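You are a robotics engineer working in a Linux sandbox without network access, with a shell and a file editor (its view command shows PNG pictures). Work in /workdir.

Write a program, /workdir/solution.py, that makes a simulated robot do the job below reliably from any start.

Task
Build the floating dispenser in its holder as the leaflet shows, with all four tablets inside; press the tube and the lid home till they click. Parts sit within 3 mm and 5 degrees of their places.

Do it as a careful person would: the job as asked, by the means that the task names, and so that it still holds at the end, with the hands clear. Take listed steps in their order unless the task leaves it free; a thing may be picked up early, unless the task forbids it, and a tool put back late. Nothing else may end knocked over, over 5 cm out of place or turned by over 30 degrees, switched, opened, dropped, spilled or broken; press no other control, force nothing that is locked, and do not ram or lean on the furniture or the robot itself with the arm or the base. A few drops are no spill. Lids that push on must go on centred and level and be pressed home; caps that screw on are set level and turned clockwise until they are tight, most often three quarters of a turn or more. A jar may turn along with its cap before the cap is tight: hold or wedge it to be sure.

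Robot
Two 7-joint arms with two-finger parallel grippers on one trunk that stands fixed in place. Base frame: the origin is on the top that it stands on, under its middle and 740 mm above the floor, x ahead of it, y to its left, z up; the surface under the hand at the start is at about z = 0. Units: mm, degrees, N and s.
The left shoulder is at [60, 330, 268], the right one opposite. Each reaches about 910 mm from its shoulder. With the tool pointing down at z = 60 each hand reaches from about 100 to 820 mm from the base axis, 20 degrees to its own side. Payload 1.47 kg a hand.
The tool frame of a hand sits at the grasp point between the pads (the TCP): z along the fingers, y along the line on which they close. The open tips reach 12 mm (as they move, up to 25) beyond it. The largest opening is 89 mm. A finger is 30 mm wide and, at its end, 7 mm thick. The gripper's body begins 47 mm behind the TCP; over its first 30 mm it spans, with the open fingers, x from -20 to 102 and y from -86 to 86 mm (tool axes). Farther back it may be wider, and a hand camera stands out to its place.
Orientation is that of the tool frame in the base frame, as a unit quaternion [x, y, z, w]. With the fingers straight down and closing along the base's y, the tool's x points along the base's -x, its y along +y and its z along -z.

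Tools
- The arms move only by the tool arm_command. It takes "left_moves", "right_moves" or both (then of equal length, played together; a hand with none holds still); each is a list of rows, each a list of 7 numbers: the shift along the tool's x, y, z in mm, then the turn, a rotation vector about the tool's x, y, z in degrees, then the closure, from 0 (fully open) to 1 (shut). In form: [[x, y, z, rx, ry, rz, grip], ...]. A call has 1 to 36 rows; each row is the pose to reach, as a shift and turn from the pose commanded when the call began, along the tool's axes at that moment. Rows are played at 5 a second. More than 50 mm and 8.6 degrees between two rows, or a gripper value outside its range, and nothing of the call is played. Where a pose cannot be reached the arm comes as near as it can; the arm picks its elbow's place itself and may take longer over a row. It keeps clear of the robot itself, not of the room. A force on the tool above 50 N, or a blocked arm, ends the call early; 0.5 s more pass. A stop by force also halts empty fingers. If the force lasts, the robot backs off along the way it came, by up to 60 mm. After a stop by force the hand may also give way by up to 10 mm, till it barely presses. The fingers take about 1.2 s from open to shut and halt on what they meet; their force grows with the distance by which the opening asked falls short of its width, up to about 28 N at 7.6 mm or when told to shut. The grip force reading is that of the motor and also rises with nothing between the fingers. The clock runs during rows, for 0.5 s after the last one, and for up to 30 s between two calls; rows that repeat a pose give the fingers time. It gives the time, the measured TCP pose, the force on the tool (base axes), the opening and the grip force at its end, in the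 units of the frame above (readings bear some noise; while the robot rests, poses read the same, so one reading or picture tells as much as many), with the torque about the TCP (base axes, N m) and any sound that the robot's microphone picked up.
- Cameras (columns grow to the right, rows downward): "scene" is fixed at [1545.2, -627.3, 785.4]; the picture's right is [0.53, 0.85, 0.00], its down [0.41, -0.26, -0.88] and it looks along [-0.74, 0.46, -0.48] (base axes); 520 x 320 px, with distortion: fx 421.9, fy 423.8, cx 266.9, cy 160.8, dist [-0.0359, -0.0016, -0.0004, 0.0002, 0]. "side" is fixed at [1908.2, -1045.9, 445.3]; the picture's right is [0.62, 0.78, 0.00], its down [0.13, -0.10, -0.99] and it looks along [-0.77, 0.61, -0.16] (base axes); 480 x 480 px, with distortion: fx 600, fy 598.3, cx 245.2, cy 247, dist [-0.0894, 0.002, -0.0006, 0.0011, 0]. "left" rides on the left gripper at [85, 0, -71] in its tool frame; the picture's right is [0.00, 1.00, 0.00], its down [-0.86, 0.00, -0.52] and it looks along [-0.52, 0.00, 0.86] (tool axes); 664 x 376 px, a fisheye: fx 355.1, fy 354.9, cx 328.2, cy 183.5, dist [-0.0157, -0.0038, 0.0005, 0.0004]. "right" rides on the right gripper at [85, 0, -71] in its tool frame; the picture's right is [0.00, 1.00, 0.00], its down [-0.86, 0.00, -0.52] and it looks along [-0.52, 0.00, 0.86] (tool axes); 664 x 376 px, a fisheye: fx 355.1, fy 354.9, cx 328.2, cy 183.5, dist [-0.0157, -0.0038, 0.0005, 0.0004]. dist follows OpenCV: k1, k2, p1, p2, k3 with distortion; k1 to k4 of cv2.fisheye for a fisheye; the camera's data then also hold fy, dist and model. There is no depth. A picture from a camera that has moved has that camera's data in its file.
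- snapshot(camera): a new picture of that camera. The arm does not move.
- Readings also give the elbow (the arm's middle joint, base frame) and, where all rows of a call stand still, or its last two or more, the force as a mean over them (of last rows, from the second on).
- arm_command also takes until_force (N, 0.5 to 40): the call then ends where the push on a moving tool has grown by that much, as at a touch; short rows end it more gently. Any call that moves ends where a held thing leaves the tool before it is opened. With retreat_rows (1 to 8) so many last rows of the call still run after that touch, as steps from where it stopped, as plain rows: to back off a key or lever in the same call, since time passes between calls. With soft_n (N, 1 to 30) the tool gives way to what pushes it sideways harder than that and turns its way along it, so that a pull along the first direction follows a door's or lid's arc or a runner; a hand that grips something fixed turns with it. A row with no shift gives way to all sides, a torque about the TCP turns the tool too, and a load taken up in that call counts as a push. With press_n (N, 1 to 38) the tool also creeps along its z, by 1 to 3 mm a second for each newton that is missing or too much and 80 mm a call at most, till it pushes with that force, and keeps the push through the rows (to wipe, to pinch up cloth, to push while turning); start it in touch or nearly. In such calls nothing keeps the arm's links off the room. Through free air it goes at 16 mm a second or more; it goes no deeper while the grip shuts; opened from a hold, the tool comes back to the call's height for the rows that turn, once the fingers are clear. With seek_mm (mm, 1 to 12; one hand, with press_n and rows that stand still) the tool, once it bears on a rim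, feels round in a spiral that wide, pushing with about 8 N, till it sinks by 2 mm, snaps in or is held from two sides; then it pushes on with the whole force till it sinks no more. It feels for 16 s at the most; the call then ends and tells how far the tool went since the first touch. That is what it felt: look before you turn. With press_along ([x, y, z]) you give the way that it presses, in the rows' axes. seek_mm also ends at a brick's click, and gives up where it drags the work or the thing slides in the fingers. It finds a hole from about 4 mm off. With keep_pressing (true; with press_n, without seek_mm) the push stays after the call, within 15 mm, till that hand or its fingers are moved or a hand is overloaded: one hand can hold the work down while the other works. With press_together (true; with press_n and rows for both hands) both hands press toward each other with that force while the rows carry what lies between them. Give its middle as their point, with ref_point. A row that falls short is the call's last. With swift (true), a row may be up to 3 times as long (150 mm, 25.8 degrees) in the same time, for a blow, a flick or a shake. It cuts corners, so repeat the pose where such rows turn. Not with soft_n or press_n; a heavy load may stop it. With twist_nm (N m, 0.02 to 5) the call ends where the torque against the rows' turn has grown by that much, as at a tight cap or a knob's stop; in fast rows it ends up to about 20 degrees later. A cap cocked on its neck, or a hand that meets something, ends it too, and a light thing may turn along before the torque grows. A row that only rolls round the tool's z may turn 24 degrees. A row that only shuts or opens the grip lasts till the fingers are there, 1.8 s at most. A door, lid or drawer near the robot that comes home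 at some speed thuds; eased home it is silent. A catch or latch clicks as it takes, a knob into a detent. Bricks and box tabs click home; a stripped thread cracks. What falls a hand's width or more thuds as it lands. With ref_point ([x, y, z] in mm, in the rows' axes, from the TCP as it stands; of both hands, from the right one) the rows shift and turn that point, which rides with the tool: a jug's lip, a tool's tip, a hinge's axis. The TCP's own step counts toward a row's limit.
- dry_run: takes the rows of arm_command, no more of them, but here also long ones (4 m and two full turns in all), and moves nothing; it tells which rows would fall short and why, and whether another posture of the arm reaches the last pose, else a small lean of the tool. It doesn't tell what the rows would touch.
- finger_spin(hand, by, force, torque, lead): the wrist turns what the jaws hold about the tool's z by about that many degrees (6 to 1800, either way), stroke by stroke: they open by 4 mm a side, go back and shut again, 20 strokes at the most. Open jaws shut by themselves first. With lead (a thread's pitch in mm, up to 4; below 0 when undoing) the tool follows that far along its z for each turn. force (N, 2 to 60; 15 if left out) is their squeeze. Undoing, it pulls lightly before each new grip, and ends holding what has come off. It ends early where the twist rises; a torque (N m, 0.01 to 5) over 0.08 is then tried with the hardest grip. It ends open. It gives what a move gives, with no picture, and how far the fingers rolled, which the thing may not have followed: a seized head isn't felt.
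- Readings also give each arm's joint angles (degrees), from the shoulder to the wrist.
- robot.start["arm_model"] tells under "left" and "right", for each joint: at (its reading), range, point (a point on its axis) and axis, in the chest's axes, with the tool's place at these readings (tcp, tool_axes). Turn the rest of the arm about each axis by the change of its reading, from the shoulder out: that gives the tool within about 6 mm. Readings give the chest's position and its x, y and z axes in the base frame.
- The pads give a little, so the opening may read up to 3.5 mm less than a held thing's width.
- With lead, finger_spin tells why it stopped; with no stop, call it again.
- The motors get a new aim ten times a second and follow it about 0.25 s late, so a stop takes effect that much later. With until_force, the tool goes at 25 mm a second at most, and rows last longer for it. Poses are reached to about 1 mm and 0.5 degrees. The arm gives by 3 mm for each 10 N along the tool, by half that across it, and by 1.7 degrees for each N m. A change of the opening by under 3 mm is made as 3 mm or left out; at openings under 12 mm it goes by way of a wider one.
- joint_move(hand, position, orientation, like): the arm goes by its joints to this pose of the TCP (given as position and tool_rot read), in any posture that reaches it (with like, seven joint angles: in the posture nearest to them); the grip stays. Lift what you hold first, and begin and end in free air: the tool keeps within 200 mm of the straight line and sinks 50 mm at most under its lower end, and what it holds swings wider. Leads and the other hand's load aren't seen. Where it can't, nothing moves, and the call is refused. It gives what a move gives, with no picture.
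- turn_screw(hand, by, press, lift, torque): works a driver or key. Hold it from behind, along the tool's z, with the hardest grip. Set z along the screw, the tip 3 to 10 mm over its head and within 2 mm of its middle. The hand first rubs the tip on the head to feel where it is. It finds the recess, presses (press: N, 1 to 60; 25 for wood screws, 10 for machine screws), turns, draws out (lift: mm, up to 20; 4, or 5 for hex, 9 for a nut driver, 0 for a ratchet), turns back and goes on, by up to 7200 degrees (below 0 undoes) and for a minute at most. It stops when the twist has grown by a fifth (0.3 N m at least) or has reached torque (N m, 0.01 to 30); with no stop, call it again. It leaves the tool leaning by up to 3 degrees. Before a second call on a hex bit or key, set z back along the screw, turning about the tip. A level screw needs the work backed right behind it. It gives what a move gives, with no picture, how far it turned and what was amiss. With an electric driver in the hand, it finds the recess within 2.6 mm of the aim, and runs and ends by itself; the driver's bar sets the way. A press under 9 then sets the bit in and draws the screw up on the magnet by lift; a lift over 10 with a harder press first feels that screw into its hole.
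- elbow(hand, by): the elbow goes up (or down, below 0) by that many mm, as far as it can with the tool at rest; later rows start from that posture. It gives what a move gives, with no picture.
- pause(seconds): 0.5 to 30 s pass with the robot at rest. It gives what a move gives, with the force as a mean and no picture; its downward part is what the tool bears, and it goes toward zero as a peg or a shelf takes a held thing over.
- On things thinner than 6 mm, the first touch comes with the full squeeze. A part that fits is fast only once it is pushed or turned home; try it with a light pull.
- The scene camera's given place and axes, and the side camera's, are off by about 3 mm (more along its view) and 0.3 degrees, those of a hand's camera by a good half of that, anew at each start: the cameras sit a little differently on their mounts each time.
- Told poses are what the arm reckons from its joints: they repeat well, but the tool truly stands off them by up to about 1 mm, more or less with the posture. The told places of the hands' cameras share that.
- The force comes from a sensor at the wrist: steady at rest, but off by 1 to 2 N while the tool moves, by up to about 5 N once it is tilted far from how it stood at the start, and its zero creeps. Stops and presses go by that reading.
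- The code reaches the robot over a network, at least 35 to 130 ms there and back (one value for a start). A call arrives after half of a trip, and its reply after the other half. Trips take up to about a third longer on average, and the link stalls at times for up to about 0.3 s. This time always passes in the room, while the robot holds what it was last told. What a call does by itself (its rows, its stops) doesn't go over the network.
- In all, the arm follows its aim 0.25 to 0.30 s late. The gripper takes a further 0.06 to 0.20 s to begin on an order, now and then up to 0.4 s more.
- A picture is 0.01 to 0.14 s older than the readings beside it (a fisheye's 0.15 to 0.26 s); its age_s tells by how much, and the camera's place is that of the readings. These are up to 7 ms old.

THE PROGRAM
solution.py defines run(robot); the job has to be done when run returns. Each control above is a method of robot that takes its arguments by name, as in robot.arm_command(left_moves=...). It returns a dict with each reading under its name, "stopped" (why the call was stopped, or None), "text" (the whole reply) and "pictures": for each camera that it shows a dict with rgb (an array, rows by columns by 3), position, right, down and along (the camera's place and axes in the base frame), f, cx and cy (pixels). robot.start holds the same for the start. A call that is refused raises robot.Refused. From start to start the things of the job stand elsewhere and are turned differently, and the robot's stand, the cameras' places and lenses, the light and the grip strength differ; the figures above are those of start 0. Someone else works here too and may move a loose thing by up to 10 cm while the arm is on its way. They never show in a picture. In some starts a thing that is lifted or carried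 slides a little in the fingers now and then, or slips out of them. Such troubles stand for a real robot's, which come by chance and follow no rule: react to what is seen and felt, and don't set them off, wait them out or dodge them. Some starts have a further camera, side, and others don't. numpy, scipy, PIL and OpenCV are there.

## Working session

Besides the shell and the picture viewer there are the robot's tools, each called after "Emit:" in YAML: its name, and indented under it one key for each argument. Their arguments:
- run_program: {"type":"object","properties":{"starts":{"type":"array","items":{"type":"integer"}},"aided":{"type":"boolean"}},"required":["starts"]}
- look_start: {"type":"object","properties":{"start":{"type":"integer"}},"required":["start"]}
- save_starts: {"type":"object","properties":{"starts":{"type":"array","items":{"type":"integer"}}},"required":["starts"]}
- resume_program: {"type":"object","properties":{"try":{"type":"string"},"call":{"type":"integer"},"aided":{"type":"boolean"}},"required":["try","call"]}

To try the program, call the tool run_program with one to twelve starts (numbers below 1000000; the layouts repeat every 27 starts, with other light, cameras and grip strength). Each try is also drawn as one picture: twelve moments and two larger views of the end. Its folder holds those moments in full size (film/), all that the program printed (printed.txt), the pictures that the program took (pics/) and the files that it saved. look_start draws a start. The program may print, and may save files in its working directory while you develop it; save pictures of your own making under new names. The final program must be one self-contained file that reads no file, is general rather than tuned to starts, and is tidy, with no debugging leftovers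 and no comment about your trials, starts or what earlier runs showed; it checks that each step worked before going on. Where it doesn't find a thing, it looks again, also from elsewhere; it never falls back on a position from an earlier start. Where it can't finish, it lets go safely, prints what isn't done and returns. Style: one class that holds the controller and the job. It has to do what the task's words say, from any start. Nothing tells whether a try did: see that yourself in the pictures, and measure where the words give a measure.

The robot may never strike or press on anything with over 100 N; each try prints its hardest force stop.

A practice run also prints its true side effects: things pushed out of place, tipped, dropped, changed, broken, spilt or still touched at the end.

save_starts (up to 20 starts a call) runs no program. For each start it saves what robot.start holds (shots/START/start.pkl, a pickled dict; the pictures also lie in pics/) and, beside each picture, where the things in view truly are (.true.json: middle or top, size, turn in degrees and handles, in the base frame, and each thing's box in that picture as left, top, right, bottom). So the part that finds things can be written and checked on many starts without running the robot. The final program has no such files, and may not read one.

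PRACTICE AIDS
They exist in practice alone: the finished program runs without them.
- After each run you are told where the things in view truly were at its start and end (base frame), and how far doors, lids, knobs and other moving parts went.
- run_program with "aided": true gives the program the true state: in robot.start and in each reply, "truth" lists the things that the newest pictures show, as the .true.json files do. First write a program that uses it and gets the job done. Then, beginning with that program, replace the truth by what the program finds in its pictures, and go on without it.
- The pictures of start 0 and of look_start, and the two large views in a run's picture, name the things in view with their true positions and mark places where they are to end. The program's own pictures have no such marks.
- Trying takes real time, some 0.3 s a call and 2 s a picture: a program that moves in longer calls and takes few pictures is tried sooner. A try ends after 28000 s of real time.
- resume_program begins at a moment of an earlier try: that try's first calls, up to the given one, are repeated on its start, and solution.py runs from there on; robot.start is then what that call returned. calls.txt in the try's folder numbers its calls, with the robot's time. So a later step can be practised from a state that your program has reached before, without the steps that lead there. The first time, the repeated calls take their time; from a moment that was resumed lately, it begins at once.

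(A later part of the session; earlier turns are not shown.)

```bash
cd /workdir && sed -n 1,360p src/60_job.py
```

```text
# ------------------------------------------------------------------------------------------
# The job
# ------------------------------------------------------------------------------------------
class Setback(Exception):
    """A step went otherwise than planned; the job goes on from a fresh look."""


class DispenserBuilder:
    def __init__(self, robot):
        self.robot, self.readings = robot, robot.start
        self.chains = {hand: arm_chain(robot.start["arm_model"][hand], robot.start) for hand in HANDS}
        self.opening = dict.fromkeys(HANDS, FULL_OPENING)
        self.mounts = {hand: np.zeros(6) for hand in HANDS}
        self.calibrated = set()
        self.sockets = {}            # the dispenser's axis, as each hand has seen it since the last step
        self.parking, self.parked_arm = {}, {}
        self.active = None           # the hand that is away from its parking place
        self.held = None             # the part in the active hand, in the tool frame
        self.loose, self.built = [], []
        self.clicked = False
        self.setbacks = 0            # since the last part went in
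        self.chance = np.random.default_rng(0)
        self.focus = np.zeros(3)     # where a missing part is looked for first
        self.holder = self.table = self.furniture = None

    def note(self, text):
        print(f"{self.readings['clock']:6.1f} s  {text}", file=LOG, flush=True)
        if text.startswith("setback"): print(f"{self.readings['clock']:6.1f} s  {text[:100]}")

    # ---- readings and plain moves ------------------------------------------------------------
    def pose(self, hand):
        return (np.array(self.readings[hand + "_position"], float),
                Rotation.from_quat(self.readings[hand + "_tool_rot"]).as_matrix())

    def angles(self, hand):
        return np.array(self.readings[hand + "_joint angles"], float)

    def width(self, hand):
        return self.readings[hand + "_gripper_width"]

    def play(self, hand, poses, **options):
        """Plays poses as rows. Tells whether the call was stopped at a touch that was asked for."""
        for first in range(0, len(poses), CALL_ROWS):
            pos, rot = self.pose(hand)
            rows = [[*(place - pos) @ rot, *turn_between(rot, facing) @ rot, 1 - self.opening[hand] / FULL_OPENING]
                    for place, facing in poses[first:first + CALL_ROWS]]
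            self.readings = self.robot.arm_command(**{hand + "_moves": np.array(rows).tolist()}, **options)
            stopped = self.readings["stopped"]
            self.clicked |= "snap" in self.readings["text"].partition("heard:")[2]
            if "heard" in self.readings["text"]: self.debug("heard", self.readings["text"].partition("heard")[2].splitlines()[0])
            if self.held and self.width(hand) < PARTS[self.held.kind].width - 12:
                self.debug("slip", stopped, self.pose(hand)[0], self.width(hand))
                raise Setback(f"the {self.held.kind} slipped out of the fingers")
            if stopped and options:
                return True
            if stopped:
                raise Setback(stopped)
            if "press_n" not in options and np.linalg.norm(self.pose(hand)[0] - poses[:first + CALL_ROWS][-1][0]) > 12:
                self.debug("short", self.pose(hand)[0], poses[:first + CALL_ROWS][-1][0], self.angles(hand), self.readings["text"][:300].replace("\n", "|"))
                raise Setback("the arm fell short")
        return False

    def straight(self, hand, pos, rot=None, step=ROW_SHIFT, **options):
        begin, facing = self.pose(hand)
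        rotation = np.zeros(3) if rot is None else turn_between(facing, rot)
        count = int(np.ceil(max(np.linalg.norm(pos - begin) / step, np.linalg.norm(rotation) / ROW_TURN, 1)))
        shares = np.minimum(np.arange(1, count + 2) / count, 1)
        return self.play(hand, [(begin + share * (pos - begin), turn(share * rotation) @ facing) for share in shares],
                         **options)

    def settle(self, hand, pos, rot):
        """Goes to a pose nearby and corrects what the arm leaves over."""
        for _ in range(4):
            if np.linalg.norm(self.pose(hand)[0] - pos) < 0.45:
                break
            self.straight(hand, pos, rot, step=15)

    def feel(self, hand, pos, force, rot=None):
        """Goes slowly towards a place; tells whether something was touched on the way."""
        return self.straight(hand, pos, rot, step=5, until_force=force)

    def set_fingers(self, hand, opening):
        self.opening[hand] = min(opening, FULL_OPENING)
        self.play(hand, [self.pose(hand)] * 3)

    def joint_move(self, hand, pos, rot, posture):
        self.readings = self.robot.joint_move(
            hand=hand, position=pos.tolist(), orientation=Rotation.from_matrix(rot).as_quat().tolist(),
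            like=posture.tolist())
        if self.readings["stopped"]:
            raise Setback(self.readings["stopped"])

    def look(self, hand):
        picture = self.robot.snapshot(camera=hand)["pictures"][hand]
        self.pics = getattr(self, "pics", -1) + 1
        print(self.pics, hand, self.width(hand), *self.mounts[hand], file=PICS, flush=True)
        return remounted(make_view(picture, self.width(hand)), self.mounts[hand])

    # ---- free space and routes -----------------------------------------------------------------
    def obstacles(self, hand, without=()):
        """What is in the way of a hand, apart from some parts and pieces of furniture."""
        return ([distance for name, distance in self.furniture.items() if name not in without]
                + [part_solid(part) for part in self.loose + self.built if not any(part is each for each in without)]
                + [drum(self.chains[each].points[0] * [1, 1, 0], UP, 68, 680) for each in HANDS]
                + self.parked_arm.get(OTHER[hand], []))

    def arm_gaps(self, hand, postures):
        """Gaps between the arm's links and the room, the assembly and the other arm."""
        things = [*self.furniture.values(), *map(part_solid, self.built), floor_at(0.0)]
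        return clearances([arm_balls(self.chains[hand], each) for each in postures],
                          things + self.parked_arm.get(OTHER[hand], []))

    def hand_gaps(self, hand, poses, opening, held=None, without=(), floor=None):
        """Gaps between the hand, with what it holds, and all else."""
        fingers, body = hand_balls(opening)
        balls = np.vstack([fingers, body] + ([part_balls(held)] if held else []))
        gaps = clearances([placed_balls(balls, *pose) for pose in poses], self.obstacles(hand, without))
        low = clearances([placed_balls(body if floor is None else balls, *pose) for pose in poses], [floor_at(floor or 0.0)])
        return np.vstack([gaps, low])

    def postures_along(self, hand, angles, poses):
        """The postures that the arm takes along poses, or None if it can't follow them."""
        postures = [angles]
        for pos, rot in poses:
            postures.append(follow(self.chains[hand], postures[-1], pos, rot))
            if postures[-1] is None or abs(postures[-1] - postures[-2]).max() > 25:
                return None
        return postures

    def spare(self, hand, pos, rot, *ends):
        """The least room (mm) and joint range (degrees) that the arm, with its elbow up, has to spare
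        on its way from a pose to some places; below zero if it can't go there."""
        postures = [natural_posture(self.chains[hand], hand, pos, rot)]
        for end in ends if postures[0] is not None else ():
            line = np.linspace(pos, end, int(np.linalg.norm(end - pos) / 30) + 2)[1:]
            postures += self.postures_along(hand, postures[0], [(place, rot) for place in line]) or [None]
        if any(each is None for each in postures):
            return -1.0
        elbow, wrist = np.array(postures)[:, [3, 5]].T
        return min(elbow.min() - STRAIGHTEST_ELBOW - 3, 171 - elbow.max(), wrist.min() - 12,
                   self.arm_gaps(hand, postures).min() - 9)

    def workable(self, options, now=True):
        """Sorts options (cost, hand, pos, rot, ends, ...) and leaves those that the arm can do, the
        easy ones first. With `now`, there has to be a way from where it is to the first of `ends`;
        without, only easy ones count."""
        tight = []
        for option in sorted(options, key=lambda each: each[0]):
            spare = self.spare(*option[1:4], *option[4])
            if 0 <= spare < 8:
                tight.append(option)
            elif spare >= 8 and (not now or self.route(option[1], option[4][0], option[3]) is not None):
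                yield option
        yield from (each for each in tight if now and self.route(each[1], each[4][0], each[3]) is not None)

    def with_elbow_up(self, hand, angles):
        """A posture without the elbow's sideways drift, if that matters and there is room to take it."""
        chain = self.chains[hand]
        posture = follow(chain, angles, *forward(chain, angles)[:2], elbow_up=True)
        if posture is None or abs(posture - angles).max() < 8:
            return angles
        between = np.linspace(angles, posture, 5)
        poses = [forward(chain, each)[:2] for each in between]
        gaps = self.hand_gaps(hand, poses, self.width(hand), self.held)
        return posture if is_clear(gaps, 15) and is_clear(self.arm_gaps(hand, between), 8) else angles

    def route(self, hand, pos, rot):
        """The lowest clear way to a pose, as legs between which the elbow is set right, or None."""
        chain, angles = self.chains[hand], self.angles(hand)
        begin, end = polar(chain, hand, *self.pose(hand)), polar(chain, hand, pos, rot)
        begin[3] = angles[6] + 180 + wrap(begin[3] - angles[6] - 180)
        opening = max(self.width(hand), self.opening[hand])
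        for corners in ways_between(begin, end):
            legs = [leg for leg in (sweep(chain, hand, *pair) for pair in zip(corners, corners[1:])) if leg]
            if not is_clear(self.hand_gaps(hand, sum(legs, [self.pose(hand)]), opening, self.held, floor=LOOSE_TOP), 20):
                continue
            postures = [angles]
            for leg in legs:
                more = self.postures_along(hand, self.with_elbow_up(hand, postures[-1]), leg)
                if more is None:
                    break
                postures += more
            else:
                gaps = self.arm_gaps(hand, postures)
                if is_clear(gaps, 8) and gaps[:, -1].min() > 5 and postures[-1][5] > 0:
                    return legs
        return None

    def raise_elbow(self, hand):
        angles = self.angles(hand)
        posture = self.with_elbow_up(hand, angles)
        if posture is not angles:
            self.joint_move(hand, *self.pose(hand), posture)

    def travel(self, hand, pos, rot):
        """Moves a hand through free air, after parking the other one."""
        if self.active not in (hand, None):
            self.park(self.active)
        legs = self.route(hand, pos, rot)
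        if legs is None:
            raise Setback("no clear way for the arm")
        self.active = hand
        for leg in legs:
            self.raise_elbow(hand)
            self.play(hand, leg + leg[-1:])
        self.raise_elbow(hand)

    def park(self, hand):
        roll = np.clip(self.angles(hand)[6] + 180, 45, 315)
        self.travel(hand, *cartesian(self.chains[hand], hand, [*self.parking[hand], roll, 0.0]))
        self.active = None

    def choose_parking(self, hand):
        """A place high up and as far to the hand's own side as the wall allows."""
        chain = self.chains[hand]
        for outward, radius in ((40, 390), (25, 390), (10, 390), (0, 360), (-10, 320), (-20, 320)):
            place = [SIDE[hand] * outward, radius, 380.0]
            poses = [cartesian(chain, hand, [*place, roll, 0.0]) for roll in range(45, 360, 45)]
            body = [placed_balls(hand_balls(FULL_OPENING)[1], *pose) for pose in poses]
            balls = np.vstack([*body, arm_balls(chain, natural_posture(chain, hand, *poses[3]))])
            if clearances([balls], self.furniture.values()).min() > 25:
                break
        self.parking[hand], self.parked_arm[hand] = place, [ball_cluster(balls + [0, 0, 0, 15])]

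    def effort(self, hand, pos, rot):
        """Rough cost of bringing a hand to a pose. It grows near the arm's limits, and after
        setbacks it is blurred so that other choices get their turn."""
        now, then = (polar(self.chains[hand], hand, *pose) for pose in (self.pose(hand), (pos, rot)))
        strain = (max(0.0, abs(then[3] - 180) - 135) / 10 + max(0.0, abs(then[1] - 440) - 150) / 50
                  + max(0.0, -SIDE[hand] * then[0] - 55) / 10)
        return (abs(then[3] - self.angles(hand)[6] - 180) / 90 + abs(then[0] - now[0]) / 90 + strain
                + 2 * (hand != self.active) + self.setbacks * self.chance.random())

    # ---- looking -------------------------------------------------------------------------------
    def survey(self):
        """Looks over the table with both hands and finds the furniture and the parts."""
        order = sorted(HANDS, key=lambda hand: SIDE[hand] * self.pose(hand)[0][1])
        for hand in order:
            self.straight(hand, np.maximum(self.pose(hand)[0], [-np.inf, -np.inf, LEAFLET_TOP + 65]))
        views, leaflet = [], None
        for count, (place, tilt) in enumerate(SURVEY_POSES, 1):
            for hand in order:
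                pos, rot = np.array(place, float) * [1, SIDE[hand], 1], attitude(0.0, tilt)
                self.joint_move(hand, pos, rot, natural_posture(self.chains[hand], hand, pos, rot))
                views.append(self.look(hand))
            if count >= 2:
                self.holder, leaflet = find_holder(views), find_leaflet(views)
                if self.holder is not None and leaflet is not None:
                    break
        else:
            raise Setback("the holder and the leaflet were not both found")
        self.table = cv2.convexHull(GROUND[ground_maps(views)["table"] > 0].astype(np.float32))
        self.furniture = furniture(self.holder, leaflet, find_wall(views, self.holder, leaflet))
        self.update(views)
        self.note(f"holder at {self.holder[:2].round()}, {len(self.loose)} parts in sight")
        for hand in HANDS:
            self.choose_parking(hand)
        for hand in HANDS:
            self.park(hand)

    def is_open_table(self, place, margin=0.0):
        """Whether a place is on the table, within reach and clear of the furniture."""
        shoulders = min(np.hypot(*(place - chain.points[0])[:2]) for chain in self.chains.values())
        point = np.array([[place[0], place[1], 20.0]])
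        return (cv2.pointPolygonTest(self.table, (float(place[0]), float(place[1])), True) > 25 + margin
                and 75 + margin < shoulders < 950
                and all(self.furniture[name](point)[0] > 8 + margin for name in ("leaflet", "socket", "mast_foot")))

    def update(self, views):
        """Brings the list of loose parts up to date with what some views show."""
        wanted = [LOOKS_LIKE.get(kind, kind) for kind in BUILD_ORDER[len(self.built):]]
        kept = [part for part in self.loose if not any(is_gone(view, part) for view in views)]
        self.loose = []
        for part in find_parts(views, wanted, self.is_open_table, self.built):
            twins = [old for old in kept if np.linalg.norm(old.centre - part.centre) < 30]
            kept = [old for old in kept if not any(old is twin for twin in twins)]
            for twin in twins:
                part.slots, part.tints = part.slots + twin.slots, part.tints + twin.tints
            if part.slots @ part.axis < 0:
                part.axis = other_way_round(part)
            known = sum(other.kind == part.kind for other in self.loose + kept)
            if twins or part.match > 0.8 or known < wanted.count(part.kind) + (part.kind == "tablet"):
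                self.loose.append(part)
        self.loose += kept

    def viewpoints(self, point, distance, tilts, off_axis, hands=HANDS, yaws=range(0, 360, 15)):
        """Poses from which a hand's camera sees a point, the handiest first."""
        options = []
        for hand in hands:
            for rank, rot in ((rank, attitude(yaw, tilt)) for rank, tilt in enumerate(tilts) for yaw in yaws):
                pos = looking_at(point, distance, rot, off_axis)
                if self.hand_gaps(hand, [(pos, rot)], FULL_OPENING, floor=LOOSE_TOP).min() > 20:
                    options.append((self.effort(hand, pos, rot) + 2 * rank, hand, pos, rot, [pos]))
        return (option[1:4] for option in self.workable(options))

    def calibrate(self, hand):
        """Measures the holder and the mount of a hand's camera from several sides."""
        point, views, yaws = np.array([*self.holder[:2], BOLT_TOP]), [], []
        while len(views) < 5:
            others = [yaw for yaw in range(0, 360, 15)
                      if all(abs(wrap(yaw - each)) > 55 + 30 * (len(yaws) < 3) for each in yaws)]
            _, pos, rot = next(self.viewpoints(point, 210, (0, -20), 20, [hand], others), (None, None, None))
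            if pos is None:
                break
            self.travel(hand, pos, rot)
            views.append(self.look(hand))
            yaws.append(yaw_and_tilt(rot)[0])
            result = fit_holder_and_mount(views, self.holder) if len(views) >= 3 else None
            if result:
                self.sockets[hand], self.mounts[hand] = result[0][:2], result[1]
                self.calibrated.add(hand)
                self.debug("calibrated", hand, *result, len(views))
                return
        self.note(f"setback: the {hand} hand has no good view of the holder")

    def candidates(self, kind):
        """The loose parts that may be of a kind. The ballast is the disc with the least tint."""
        parts = [part for part in self.loose if part.kind == LOOKS_LIKE.get(kind, kind)]
        if kind != "ballast" or not parts:
            return parts
        tint, palest = min(((np.median(part.tints or TINT_LIMIT), part) for part in parts), key=lambda each: each[0])
        return [palest] if tint < TINT_LIMIT or len(parts) > BUILD_ORDER.count("tablet") else []

    def search(self, kind):
        """Looks over the table, outwards from the focus, till a part of that kind is in sight."""
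        cells = np.array([[*cell, 10.0] for cell in GROUND[::8, ::8].reshape(-1, 2)])
        cells = cells[[self.is_open_table(cell) for cell in cells]]
        while len(cells) and not self.candidates(kind):
            point = cells[np.linalg.norm(cells - self.focus, axis=1).argmin()]
            unseen = np.linalg.norm(cells - point, axis=1) > 60
            for hand, pos, rot in self.viewpoints(point, 400, (-15, 10), 22):
                self.opening[hand] = FULL_OPENING
                self.travel(hand, pos, rot)
                view = self.look(hand)
                self.update([view])
                unseen &= ~(in_picture(view, project(view, cells), 45) & ~behind_fingers(view, cells, 6.0)
                            & (sight_lines(view, project(view, cells))[:, 2] < -0.7))
                break
            cells = cells[unseen]
        if not self.candidates(kind):
            raise Setback(f"no {kind} is in sight")

    def locate(self, hand, part):
        """Measures a loose part from close by; None if it is no longer there."""
        view = self.look(hand)
        self.update([view])
        near = [each for each in self.loose if each.kind == part.kind and np.linalg.norm(each.centre - part.centre) < 30]
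        for each in near:
            errors = [(0, 4.0), (1, 4.0)] + [(5, 4.0)] * is_lying(each)
            fit = fit_edges([view], each, twists_along(np.eye(3), *errors), len(errors))
            match = outline_match(view, fit, 1.0, 3)[0]
            self.debug("locate", each.kind, fit.centre, fit.centre - each.centre, slant(each.axis), fit.support, float(match), each.view is view, each.tints[:2], each.slots @ each.axis, self.pics)
            if fit.support > 0.3 and match > 0.4:
                each.centre, each.axis = fit.centre, fit.axis
                return each
        self.loose = [each for each in self.loose if not any(each is other for other in near)]
        return None

    def measure_held(self, hand):
        """Measures how the part sits in the fingers."""
```

```bash
cd /workdir && sed -n 360,700p src/60_job.py
```

```text
        """Measures how the part sits in the fingers."""
        view, (pos, rot) = self.look(hand), self.pose(hand)
        twists = twists_along(rot, (0, 3.0), (2, 3.0), (4, 5.0), (1, 0.7), (3, 0.5))
        fit = fit_edges([view], in_base(self.held, pos, rot), twists, 3)
        self.debug("held", fit.kind, in_tool(fit, pos, rot).centre, in_tool(fit, pos, rot).centre - self.held.centre, righting_tilt(in_tool(fit, pos, rot)), fit.support, self.width(hand), self.pics)
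        if fit.support < 0.3:
            raise Setback(f"the {fit.kind} does not sit in the fingers as it should")
        self.held = in_tool(fit, pos, rot)

    def inspect(self, hand):
        """Looks at the top of the assembly and measures where its axis stands."""
        top = max(self.built, key=top_of)
        point = np.array([*top.centre[:2], top_of(top)])
        self.opening[hand] = FULL_OPENING
        for _, pos, rot in islice(self.viewpoints(point, 170, (-15, 0), 17, [hand]), 0, 12, 4):
            self.travel(hand, pos, rot)
            view = self.look(hand)
            fit = fit_edges([view], top, twists_along(np.eye(3), (0, 2.5), (1, 2.5)), 2, seen_from_above(top.kind))
            self.debug("inspect", hand, top.kind, fit.centre, fit.support, self.built[-1].kind, len(self.built), self.pics)
            if fit.support > 0.5:
                self.sockets[hand] = fit.centre[:2]
                for part in self.built:
                    part.centre[:2] = fit.centre[:2]
                return view
        raise Setback(f"the {top.kind} is not seen in its place")

    # ---- planning ------------------------------------------------------------------------------
    def grasps(self, part, lowest, hands, attitudes, without=(), penalty=lambda rot: 0.0):
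        """The ways (cost, hand, orientation) to take a part, the best first. For a part that is
        only thought to be there, `without` names the real one."""
        options, opening = [], min(PARTS[part.kind].width + FINGER_ROOM, FULL_OPENING)
        for hand in hands:
            for rot in attitudes:
                pos = grasp_position(part, rot, lowest)
                above = hover_position(part, pos, rot)
                if not 150 < np.linalg.norm((pos - 230 * rot[:, 2] - self.chains[hand].points[0])[:2]) < 760:
                    continue
                line = [(place, rot) for place in np.linspace(above, pos, 5)]
                gap = self.hand_gaps(hand, line, opening, without=[part, *without]).min()
                if gap > 3:
                    cost = self.effort(hand, above, rot) + max(0.0, 16 - gap) / 3 + penalty(rot)
                    options.append((cost, hand, pos, rot, [above, pos + UP * LIFT]))
        return ((cost, hand, rot) for cost, hand, _, rot, _ in self.workable(options, now=not without))

    def direct_grasp(self, part, without=()):
        """The best way to take an upright part from straight above, or None."""
        attitudes = [attitude(yaw) for yaw in range(0, 360, 10) if slant(part.axis) < 20]
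        hands = [hand for hand in HANDS if hand in self.calibrated]
        return next(self.grasps(part, PARTS[part.kind].grip, hands, attitudes, without), None)

    def shifting_grasps(self, part, goal, without=()):
        """The ways to take a part so that it can be left with its axis slanting by `goal`."""
        yaws = (heading(part.axis), heading(-part.axis)) if is_lying(part) else range(0, 360, 20)
        tilts = {}
        for rot in (attitude(yaw, tilt) for yaw in yaws for tilt in range(-70, 75, 10 if is_lying(part) else 14)):
            tilts[rot.tobytes()] = (rot, yaw_and_tilt(rot)[1], righting_tilt(in_tool(part, part.centre, rot), goal))
        return self.grasps(
            part, PARTS[part.kind].lowest, HANDS, [rot for rot, _, last in tilts.values() if abs(last) < 88], without,
            lambda rot: sum((tilt / 35) ** 2 for tilt in tilts[rot.tobytes()][1:]))

    def free_spots(self, place, radius, without):
        """Places with room for a part and the fingers round it, the nearest and roomiest first."""
        cells = np.array([[*cell, 10.0] for cell in GROUND[::5, ::5].reshape(-1, 2)])
        gap = np.min([distance(cells) for distance in self.obstacles(HANDS[0], without)], axis=0) - radius
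        reach = np.array([np.linalg.norm((cells - chain.points[0])[:, :2], axis=1) for chain in self.chains.values()])
        cost = (np.linalg.norm(cells - place, axis=1) + 4 * np.maximum(70 - gap, 0)
                + 3 * np.maximum(abs(reach - 450) - 130, 0).min(0) + 4 * np.maximum(240 - cells[:, 0], 0)
                + 4 * np.maximum(200 - np.linalg.norm(cells[:, :2] - self.holder[:2], axis=1), 0))
        spots = []
        for index in np.argsort(cost):
            if gap[index] > 30 and self.is_open_table(cells[index], radius + 40) and all(
                    np.linalg.norm(cells[index] - spot) > 70 for spot in spots):
                spots.append(cells[index])
                yield cells[index]

    def resting_place(self, hand, held, goal, part):
        """Where a hand can leave a part that it holds, or will hold, as `held`, the axis slanting by
        `goal`, for the work to go on from there: (the part's middle, the tool's yaw), or None."""
        shape, tilt, lying = PARTS[held.kind], righting_tilt(held, goal), 45 < goal < 135
        radius = max(shape.radius, shape.height / 2 * lying)
        opening = min(shape.width + FINGER_ROOM, FULL_OPENING)
        for spot in islice(self.free_spots(part.centre, radius, [part]), 14):
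            options = []
            for yaw in range(0, 360, 20):
                rot = attitude(yaw, tilt)
                axis = rot @ held.axis
                left = thing(held.kind, resting(held.kind, spot, heading(axis) if lying else None).centre, axis)
                pos = left.centre - rot @ held.centre
                ends = [pos + UP * LIFT, hover_position(left, pos, rot)]
                line = [(place, rot) for end in ends for place in np.linspace(end, pos, 4)]
                gap = self.hand_gaps(hand, line, opening, without=[part]).min()
                if gap > 4:
                    options.append((self.effort(hand, ends[0], rot) + max(0.0, 25 - gap) / 4, hand, pos, rot, ends, left, yaw))
            for *_, left, yaw in islice(self.workable(options, now=held is self.held), 5 if lying else 1):
                if goal > 135 or (next(self.shifting_grasps(left, 0.0, [part]), None) if lying
                                  else self.direct_grasp(left, [part])):
                    return left.centre, yaw
        return None

    def rearrangement(self, part):
        """How a part that can't be built in as it rests gets nearer to that:
        (hand, orientation to take it with, slant to leave it at), or None."""
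        lying = TUBE_REST_SLANT if part.kind == "tube" else 90.0
        for goal in (0.0, lying) if is_lying(part) else (0.0,) if slant(part.axis) < 45 else (lying, 180.0):
            for _, hand, rot in islice(self.shifting_grasps(part, goal), 8):
                held = in_tool(part, grasp_position(part, rot, PARTS[part.kind].lowest), rot)
                if self.resting_place(hand, held, goal, part):
                    return hand, rot, goal
        return None

    def seat(self, hand, kind):
        """A part as it is to sit in the dispenser, by a hand's own measure of its axis."""
        shape = PARTS[kind]
        below = sum(part.kind == kind for part in self.built) * shape.height
        return thing(kind, [*self.sockets[hand], shape.seat + below + shape.height / 2])

    def mouth(self):
        return max([SOCKET_TOP, *map(top_of, self.built)])

    def holding_pose(self, centre, yaw, goal=0.0):
        """The tool's pose that brings the held part to a place, its axis slanting by `goal`."""
        rot = attitude(yaw, righting_tilt(self.held, goal))
        return centre - rot @ self.held.centre, rot

    def insertion_yaw(self, hand):
        """The best yaw of the tool for building the held part in."""
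        shape, seat, options = PARTS[self.held.kind], self.seat(hand, self.held.kind), []
        for yaw in range(0, 360, 15):
            pos, rot = self.holding_pose(seat.centre, yaw)
            above = pos + UP * (self.mouth() + 30 - foot_of(seat))
            pos[2] = max(pos[2], self.mouth() + tip_reach(shape.width) - 15) if seat.kind in DROPPED_IN else pos[2]
            gap = self.hand_gaps(hand, [(above, rot), (pos, rot)], shape.width + 16, None, ["plate", "socket", *self.built]).min()
            if gap > 8:
                options.append((self.effort(hand, above, rot) + max(0.0, 30 - gap) / 10, hand, pos, rot, [above], yaw))
        for *_, yaw in self.workable(options):
            return yaw
        raise Setback("the holder is out of this hand's reach")

    # ---- handling ------------------------------------------------------------------------------
    def take(self, hand, part, rot, lowest, kind):
        """Looks at a part from above it, takes it and lifts it."""
        shape, self.focus = PARTS[kind], part.centre.copy()
        self.opening[hand] = min(shape.width + FINGER_ROOM, FULL_OPENING)
        pos = grasp_position(part, rot, lowest)
        self.travel(hand, hover_position(part, pos, rot), rot)
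        seen = self.locate(hand, part)
        if seen is None or np.linalg.norm(seen.centre - part.centre) > 14 or seen.axis @ part.axis < 0.97 \
                or not any(seen is each for each in self.candidates(kind)):
            raise Setback(f"the {kind} is not where or as it was seen")
        if is_lying(seen):
            rot = turn([0, 0, wrap(heading(seen.axis) - heading(part.axis))]) @ rot
        target = thing(kind, [*seen.centre[:2], shape.radius if is_lying(seen) else shape.height / 2], seen.axis) \
            if kind == "ballast" else seen
        pos = grasp_position(target, rot, lowest)
        above = hover_position(seen, pos, rot)
        self.straight(hand, above, rot)
        if self.feel(hand, pos, 6.0) and np.linalg.norm(self.pose(hand)[0] - pos) > 2.5:
            self.straight(hand, above)
            raise Setback(f"the fingers met something on the way to the {kind}")
        self.set_fingers(hand, 0.0)
        width = self.width(hand)
        self.debug("grip", kind, width, self.readings[hand + "_grasp_force"], self.pose(hand)[0] - pos)
        if abs(width - shape.width + 0.7) > 3.2 or (kind == "ballast" and width > WIDEST_BALLAST):
            seen.tints = [1.0] * 99 if kind == "ballast" and abs(width - PARTS["tablet"].width) < 1.6 else seen.tints
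            self.set_fingers(hand, shape.width + FINGER_ROOM)
            self.straight(hand, above)
            raise Setback(f"the fingers closed to {width:.1f} mm, which is no {kind}")
        self.loose = [each for each in self.loose if each is not seen]
        self.held = in_tool(target, *self.pose(hand))
        self.straight(hand, pos + UP * LIFT, step=25)
        self.measure_held(hand)

    def release(self, hand, room):
        width, self.held = PARTS[self.held.kind].width, None
        self.set_fingers(hand, width + room)

    def put_down(self, hand, goal):
        """Leaves the held part on a free spot, its axis slanting by `goal`."""
        place = self.resting_place(hand, self.held, goal, in_base(self.held, *self.pose(hand)))
        if place is None:
            raise Setback(f"there is no room to put the {self.held.kind} down")
        pos, rot = self.holding_pose(*place, goal)
        self.travel(hand, pos + UP * LIFT, rot)
        self.measure_held(hand)
        pos, rot = self.holding_pose(*place, goal)
        self.straight(hand, pos + UP * (LIFT - 10), rot)
        if not self.feel(hand, pos - 10 * UP, 4.0) or self.pose(hand)[0][2] > pos[2] + 7:
            raise Setback(f"the {self.held.kind} did not come down on the table")
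        part = in_base(self.held, *self.pose(hand))
        self.release(hand, FINGER_ROOM)
        self.focus = part.centre
        self.loose.append(thing(LOOKS_LIKE.get(part.kind, part.kind), place[0], part.axis, view=None, match=1.0, slots=part.axis,
                                tints=[float(part.kind == "tablet")] * 3))
        self.straight(hand, hover_position(part, *self.pose(hand)), step=20)

    def fetch(self, kind):
        """Takes a part of a kind upright into a hand, after standing it up or shifting it if need be."""
        for _ in range(5):
            self.search(kind)
            parts = self.candidates(kind)
            options = [(*grasp, part) for part in parts for grasp in [self.direct_grasp(part)] if grasp]
            if options:
                _, hand, rot, part = min(options, key=lambda each: each[0] + 5 * (each[3].match < 0.68))
                if hand in self.sockets:
                    self.take(hand, part, rot, PARTS[kind].grip, kind)
                    return hand
                self.inspect(hand)
                continue
            part = self.study(min(parts, key=lambda each: np.linalg.norm(each.centre[:2] - self.holder[:2])))
            if part is None or self.direct_grasp(part):
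                continue
            plan = self.rearrangement(part)
            if plan is None:
                self.loose = [each for each in self.loose if each is not part]
                raise Setback(f"the {kind} can't be taken where it is")
            self.shift(part, kind, *plan)
        raise Setback(f"the {kind} did not come to hand")

    def shift(self, part, kind, hand, rot, goal):
        self.take(hand, part, rot, PARTS[kind].lowest, kind)
        self.put_down(hand, goal)

    def clear_way_for_lid(self):
        """Shifts the lid if the float, once it is on, would leave the hand no room to take it."""
        self.search("lid")
        lid = self.candidates("lid")[0]
        self.built.append(thing("float", [*self.holder[:2], PARTS["float"].seat + PARTS["float"].height / 2]))
        has_room = self.direct_grasp(lid, [lid])
        self.built.pop()
        plan = None if has_room or np.linalg.norm(lid.centre[:2] - self.holder[:2]) > 220 else self.rearrangement(lid)
        if plan:
            self.shift(lid, "lid", *plan)

    def study(self, part):
        """Takes a good look at a part; gives it as now known, or None if it is not there."""
        self.focus = part.centre.copy()
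        across = [yaw for yaw in range(0, 360, 15) if abs(level(yaw) @ part.axis) < 0.8]
        for hand, pos, rot in self.viewpoints(part.centre, 250, (0, 15, 30, -20), 22, yaws=across):
            self.opening[hand] = FULL_OPENING
            self.travel(hand, pos, rot)
            return self.locate(hand, part)
        return part

    def insert(self, hand):
        """Lowers the held part onto its seat, or as far as the fingers go with a part that is dropped in."""
        kind, yaw = self.held.kind, self.insertion_yaw(hand)
        shape, seat = PARTS[kind], self.seat(hand, kind)
        over = seat.centre + UP * (self.mouth() - foot_of(seat))
        self.travel(hand, *self.holding_pose(over + 30 * UP, yaw))
        for attempt in range(4):
            self.measure_held(hand)
            if abs(righting_tilt(self.held)) > 12:
                raise Setback(f"the {kind} has tipped in the fingers")
            pos, rot = self.holding_pose(over + 8 * UP, yaw)
            self.straight(hand, pos, rot, step=15)
            self.settle(hand, pos, rot)
            pos = self.holding_pose(seat.centre, yaw)[0]
            if kind in DROPPED_IN:
                pos[2] = self.mouth() + tip_reach(shape.width)
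            self.feel(hand, pos - 6 * UP, 3.0 if kind in DROPPED_IN else 5.0)
            short = self.pose(hand)[0][2] - pos[2]
            self.debug("down", kind, self.pose(hand)[0] - pos, self.readings[hand + "_wrist_force"], self.readings["stopped"] is not None)
            if short < 4.0:
                return
            self.straight(hand, self.holding_pose(over + 20 * UP, yaw)[0], step=15)
        raise Setback(f"the {kind} does not go in")

    def press(self, hand, forces):
        """Presses straight down, harder each time, till a click is heard."""
        for force in forces:
            if not self.clicked:
                self.play(hand, [self.pose(hand)] * 5, press_n=force)
                self.debug("press", force, self.pose(hand)[0], self.readings[hand + "_wrist_force"], self.clicked)

    def build_in(self, hand):
        """Puts the held part into the dispenser and presses it home if it is one that clicks."""
        kind, self.clicked = self.held.kind, False
        seat = self.seat(hand, kind)
        self.insert(hand)
        self.press(hand, PRESS_FORCES.get(kind, ()))
        if kind in DROPPED_IN:
            self.straight(hand, self.pose(hand)[0] + 1.2 * UP)
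        self.release(hand, 8.0 if kind in DROPPED_IN else 16.0)
        self.built.append(seat)
        self.sockets = {}
        self.straight(hand, [*self.pose(hand)[0][:2], self.mouth() + 55], step=20)
        self.inspect(hand)

    def recover(self):
        """Gets the active hand empty and into free air after a setback."""
        hand = self.active
        if hand is None:
            return
        if self.held and self.width(hand) < PARTS[self.held.kind].width - 6:
            self.focus, self.held = self.pose(hand)[0] * [1, 1, 0], None
        if self.held is None:
            self.opening[hand] = max(self.width(hand), 30.0)
        pos, rot = self.pose(hand)
        floor = self.mouth() if np.linalg.norm(pos[:2] - self.holder[:2]) < 150 else LOOSE_TOP
        balls = np.vstack([hand_balls(self.width(hand))[0]] + ([part_balls(self.held)] if self.held else []))
        self.straight(hand, pos + UP * max(0.0, floor + 20 - placed_balls(balls, pos, rot)[:, 2].min()), step=20)
        if self.held:
            self.put_down(hand, 0.0)

    # ---- the whole job -------------------------------------------------------------------------
    def run(self):
        try:
            self.survey()
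            for hand in HANDS:
                self.calibrate(hand)
            while len(self.built) < len(BUILD_ORDER):
                count = len(self.built)
                try:
                    if self.setbacks:
                        self.recover()
                    if BUILD_ORDER[count] == "float" and self.setbacks < 3:
                        self.clear_way_for_lid()
                    self.build_in(self.fetch(BUILD_ORDER[count]))
                    self.note(f"the {BUILD_ORDER[count]} is in")
                    self.setbacks = 0
                except (Setback, self.robot.Refused) as setback:
                    self.note(f"setback: {setback}")
                    self.setbacks += 1
                    if self.setbacks > 8:
                        raise
            self.park(self.active)
            print("Done: the dispenser is built.")
        except (Setback, self.robot.Refused) as setback:
            print(f"Stopped: {setback}. Not done: {', '.join(BUILD_ORDER[len(self.built):])}.")

    def debug(self, *values):
        np.set_printoptions(precision=2, suppress=True, linewidth=200)
        print(f"{self.readings['clock']:6.1f}  .", *(round(each, 2) if isinstance(each, float) else np.round(each, 2) if isinstance(each, list) else each for each in values), file=LOG, flush=True)


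LOG, PICS = open("log.txt", "w"), open("pics.txt", "w")


def run(robot):
    DispenserBuilder(robot).run()
```

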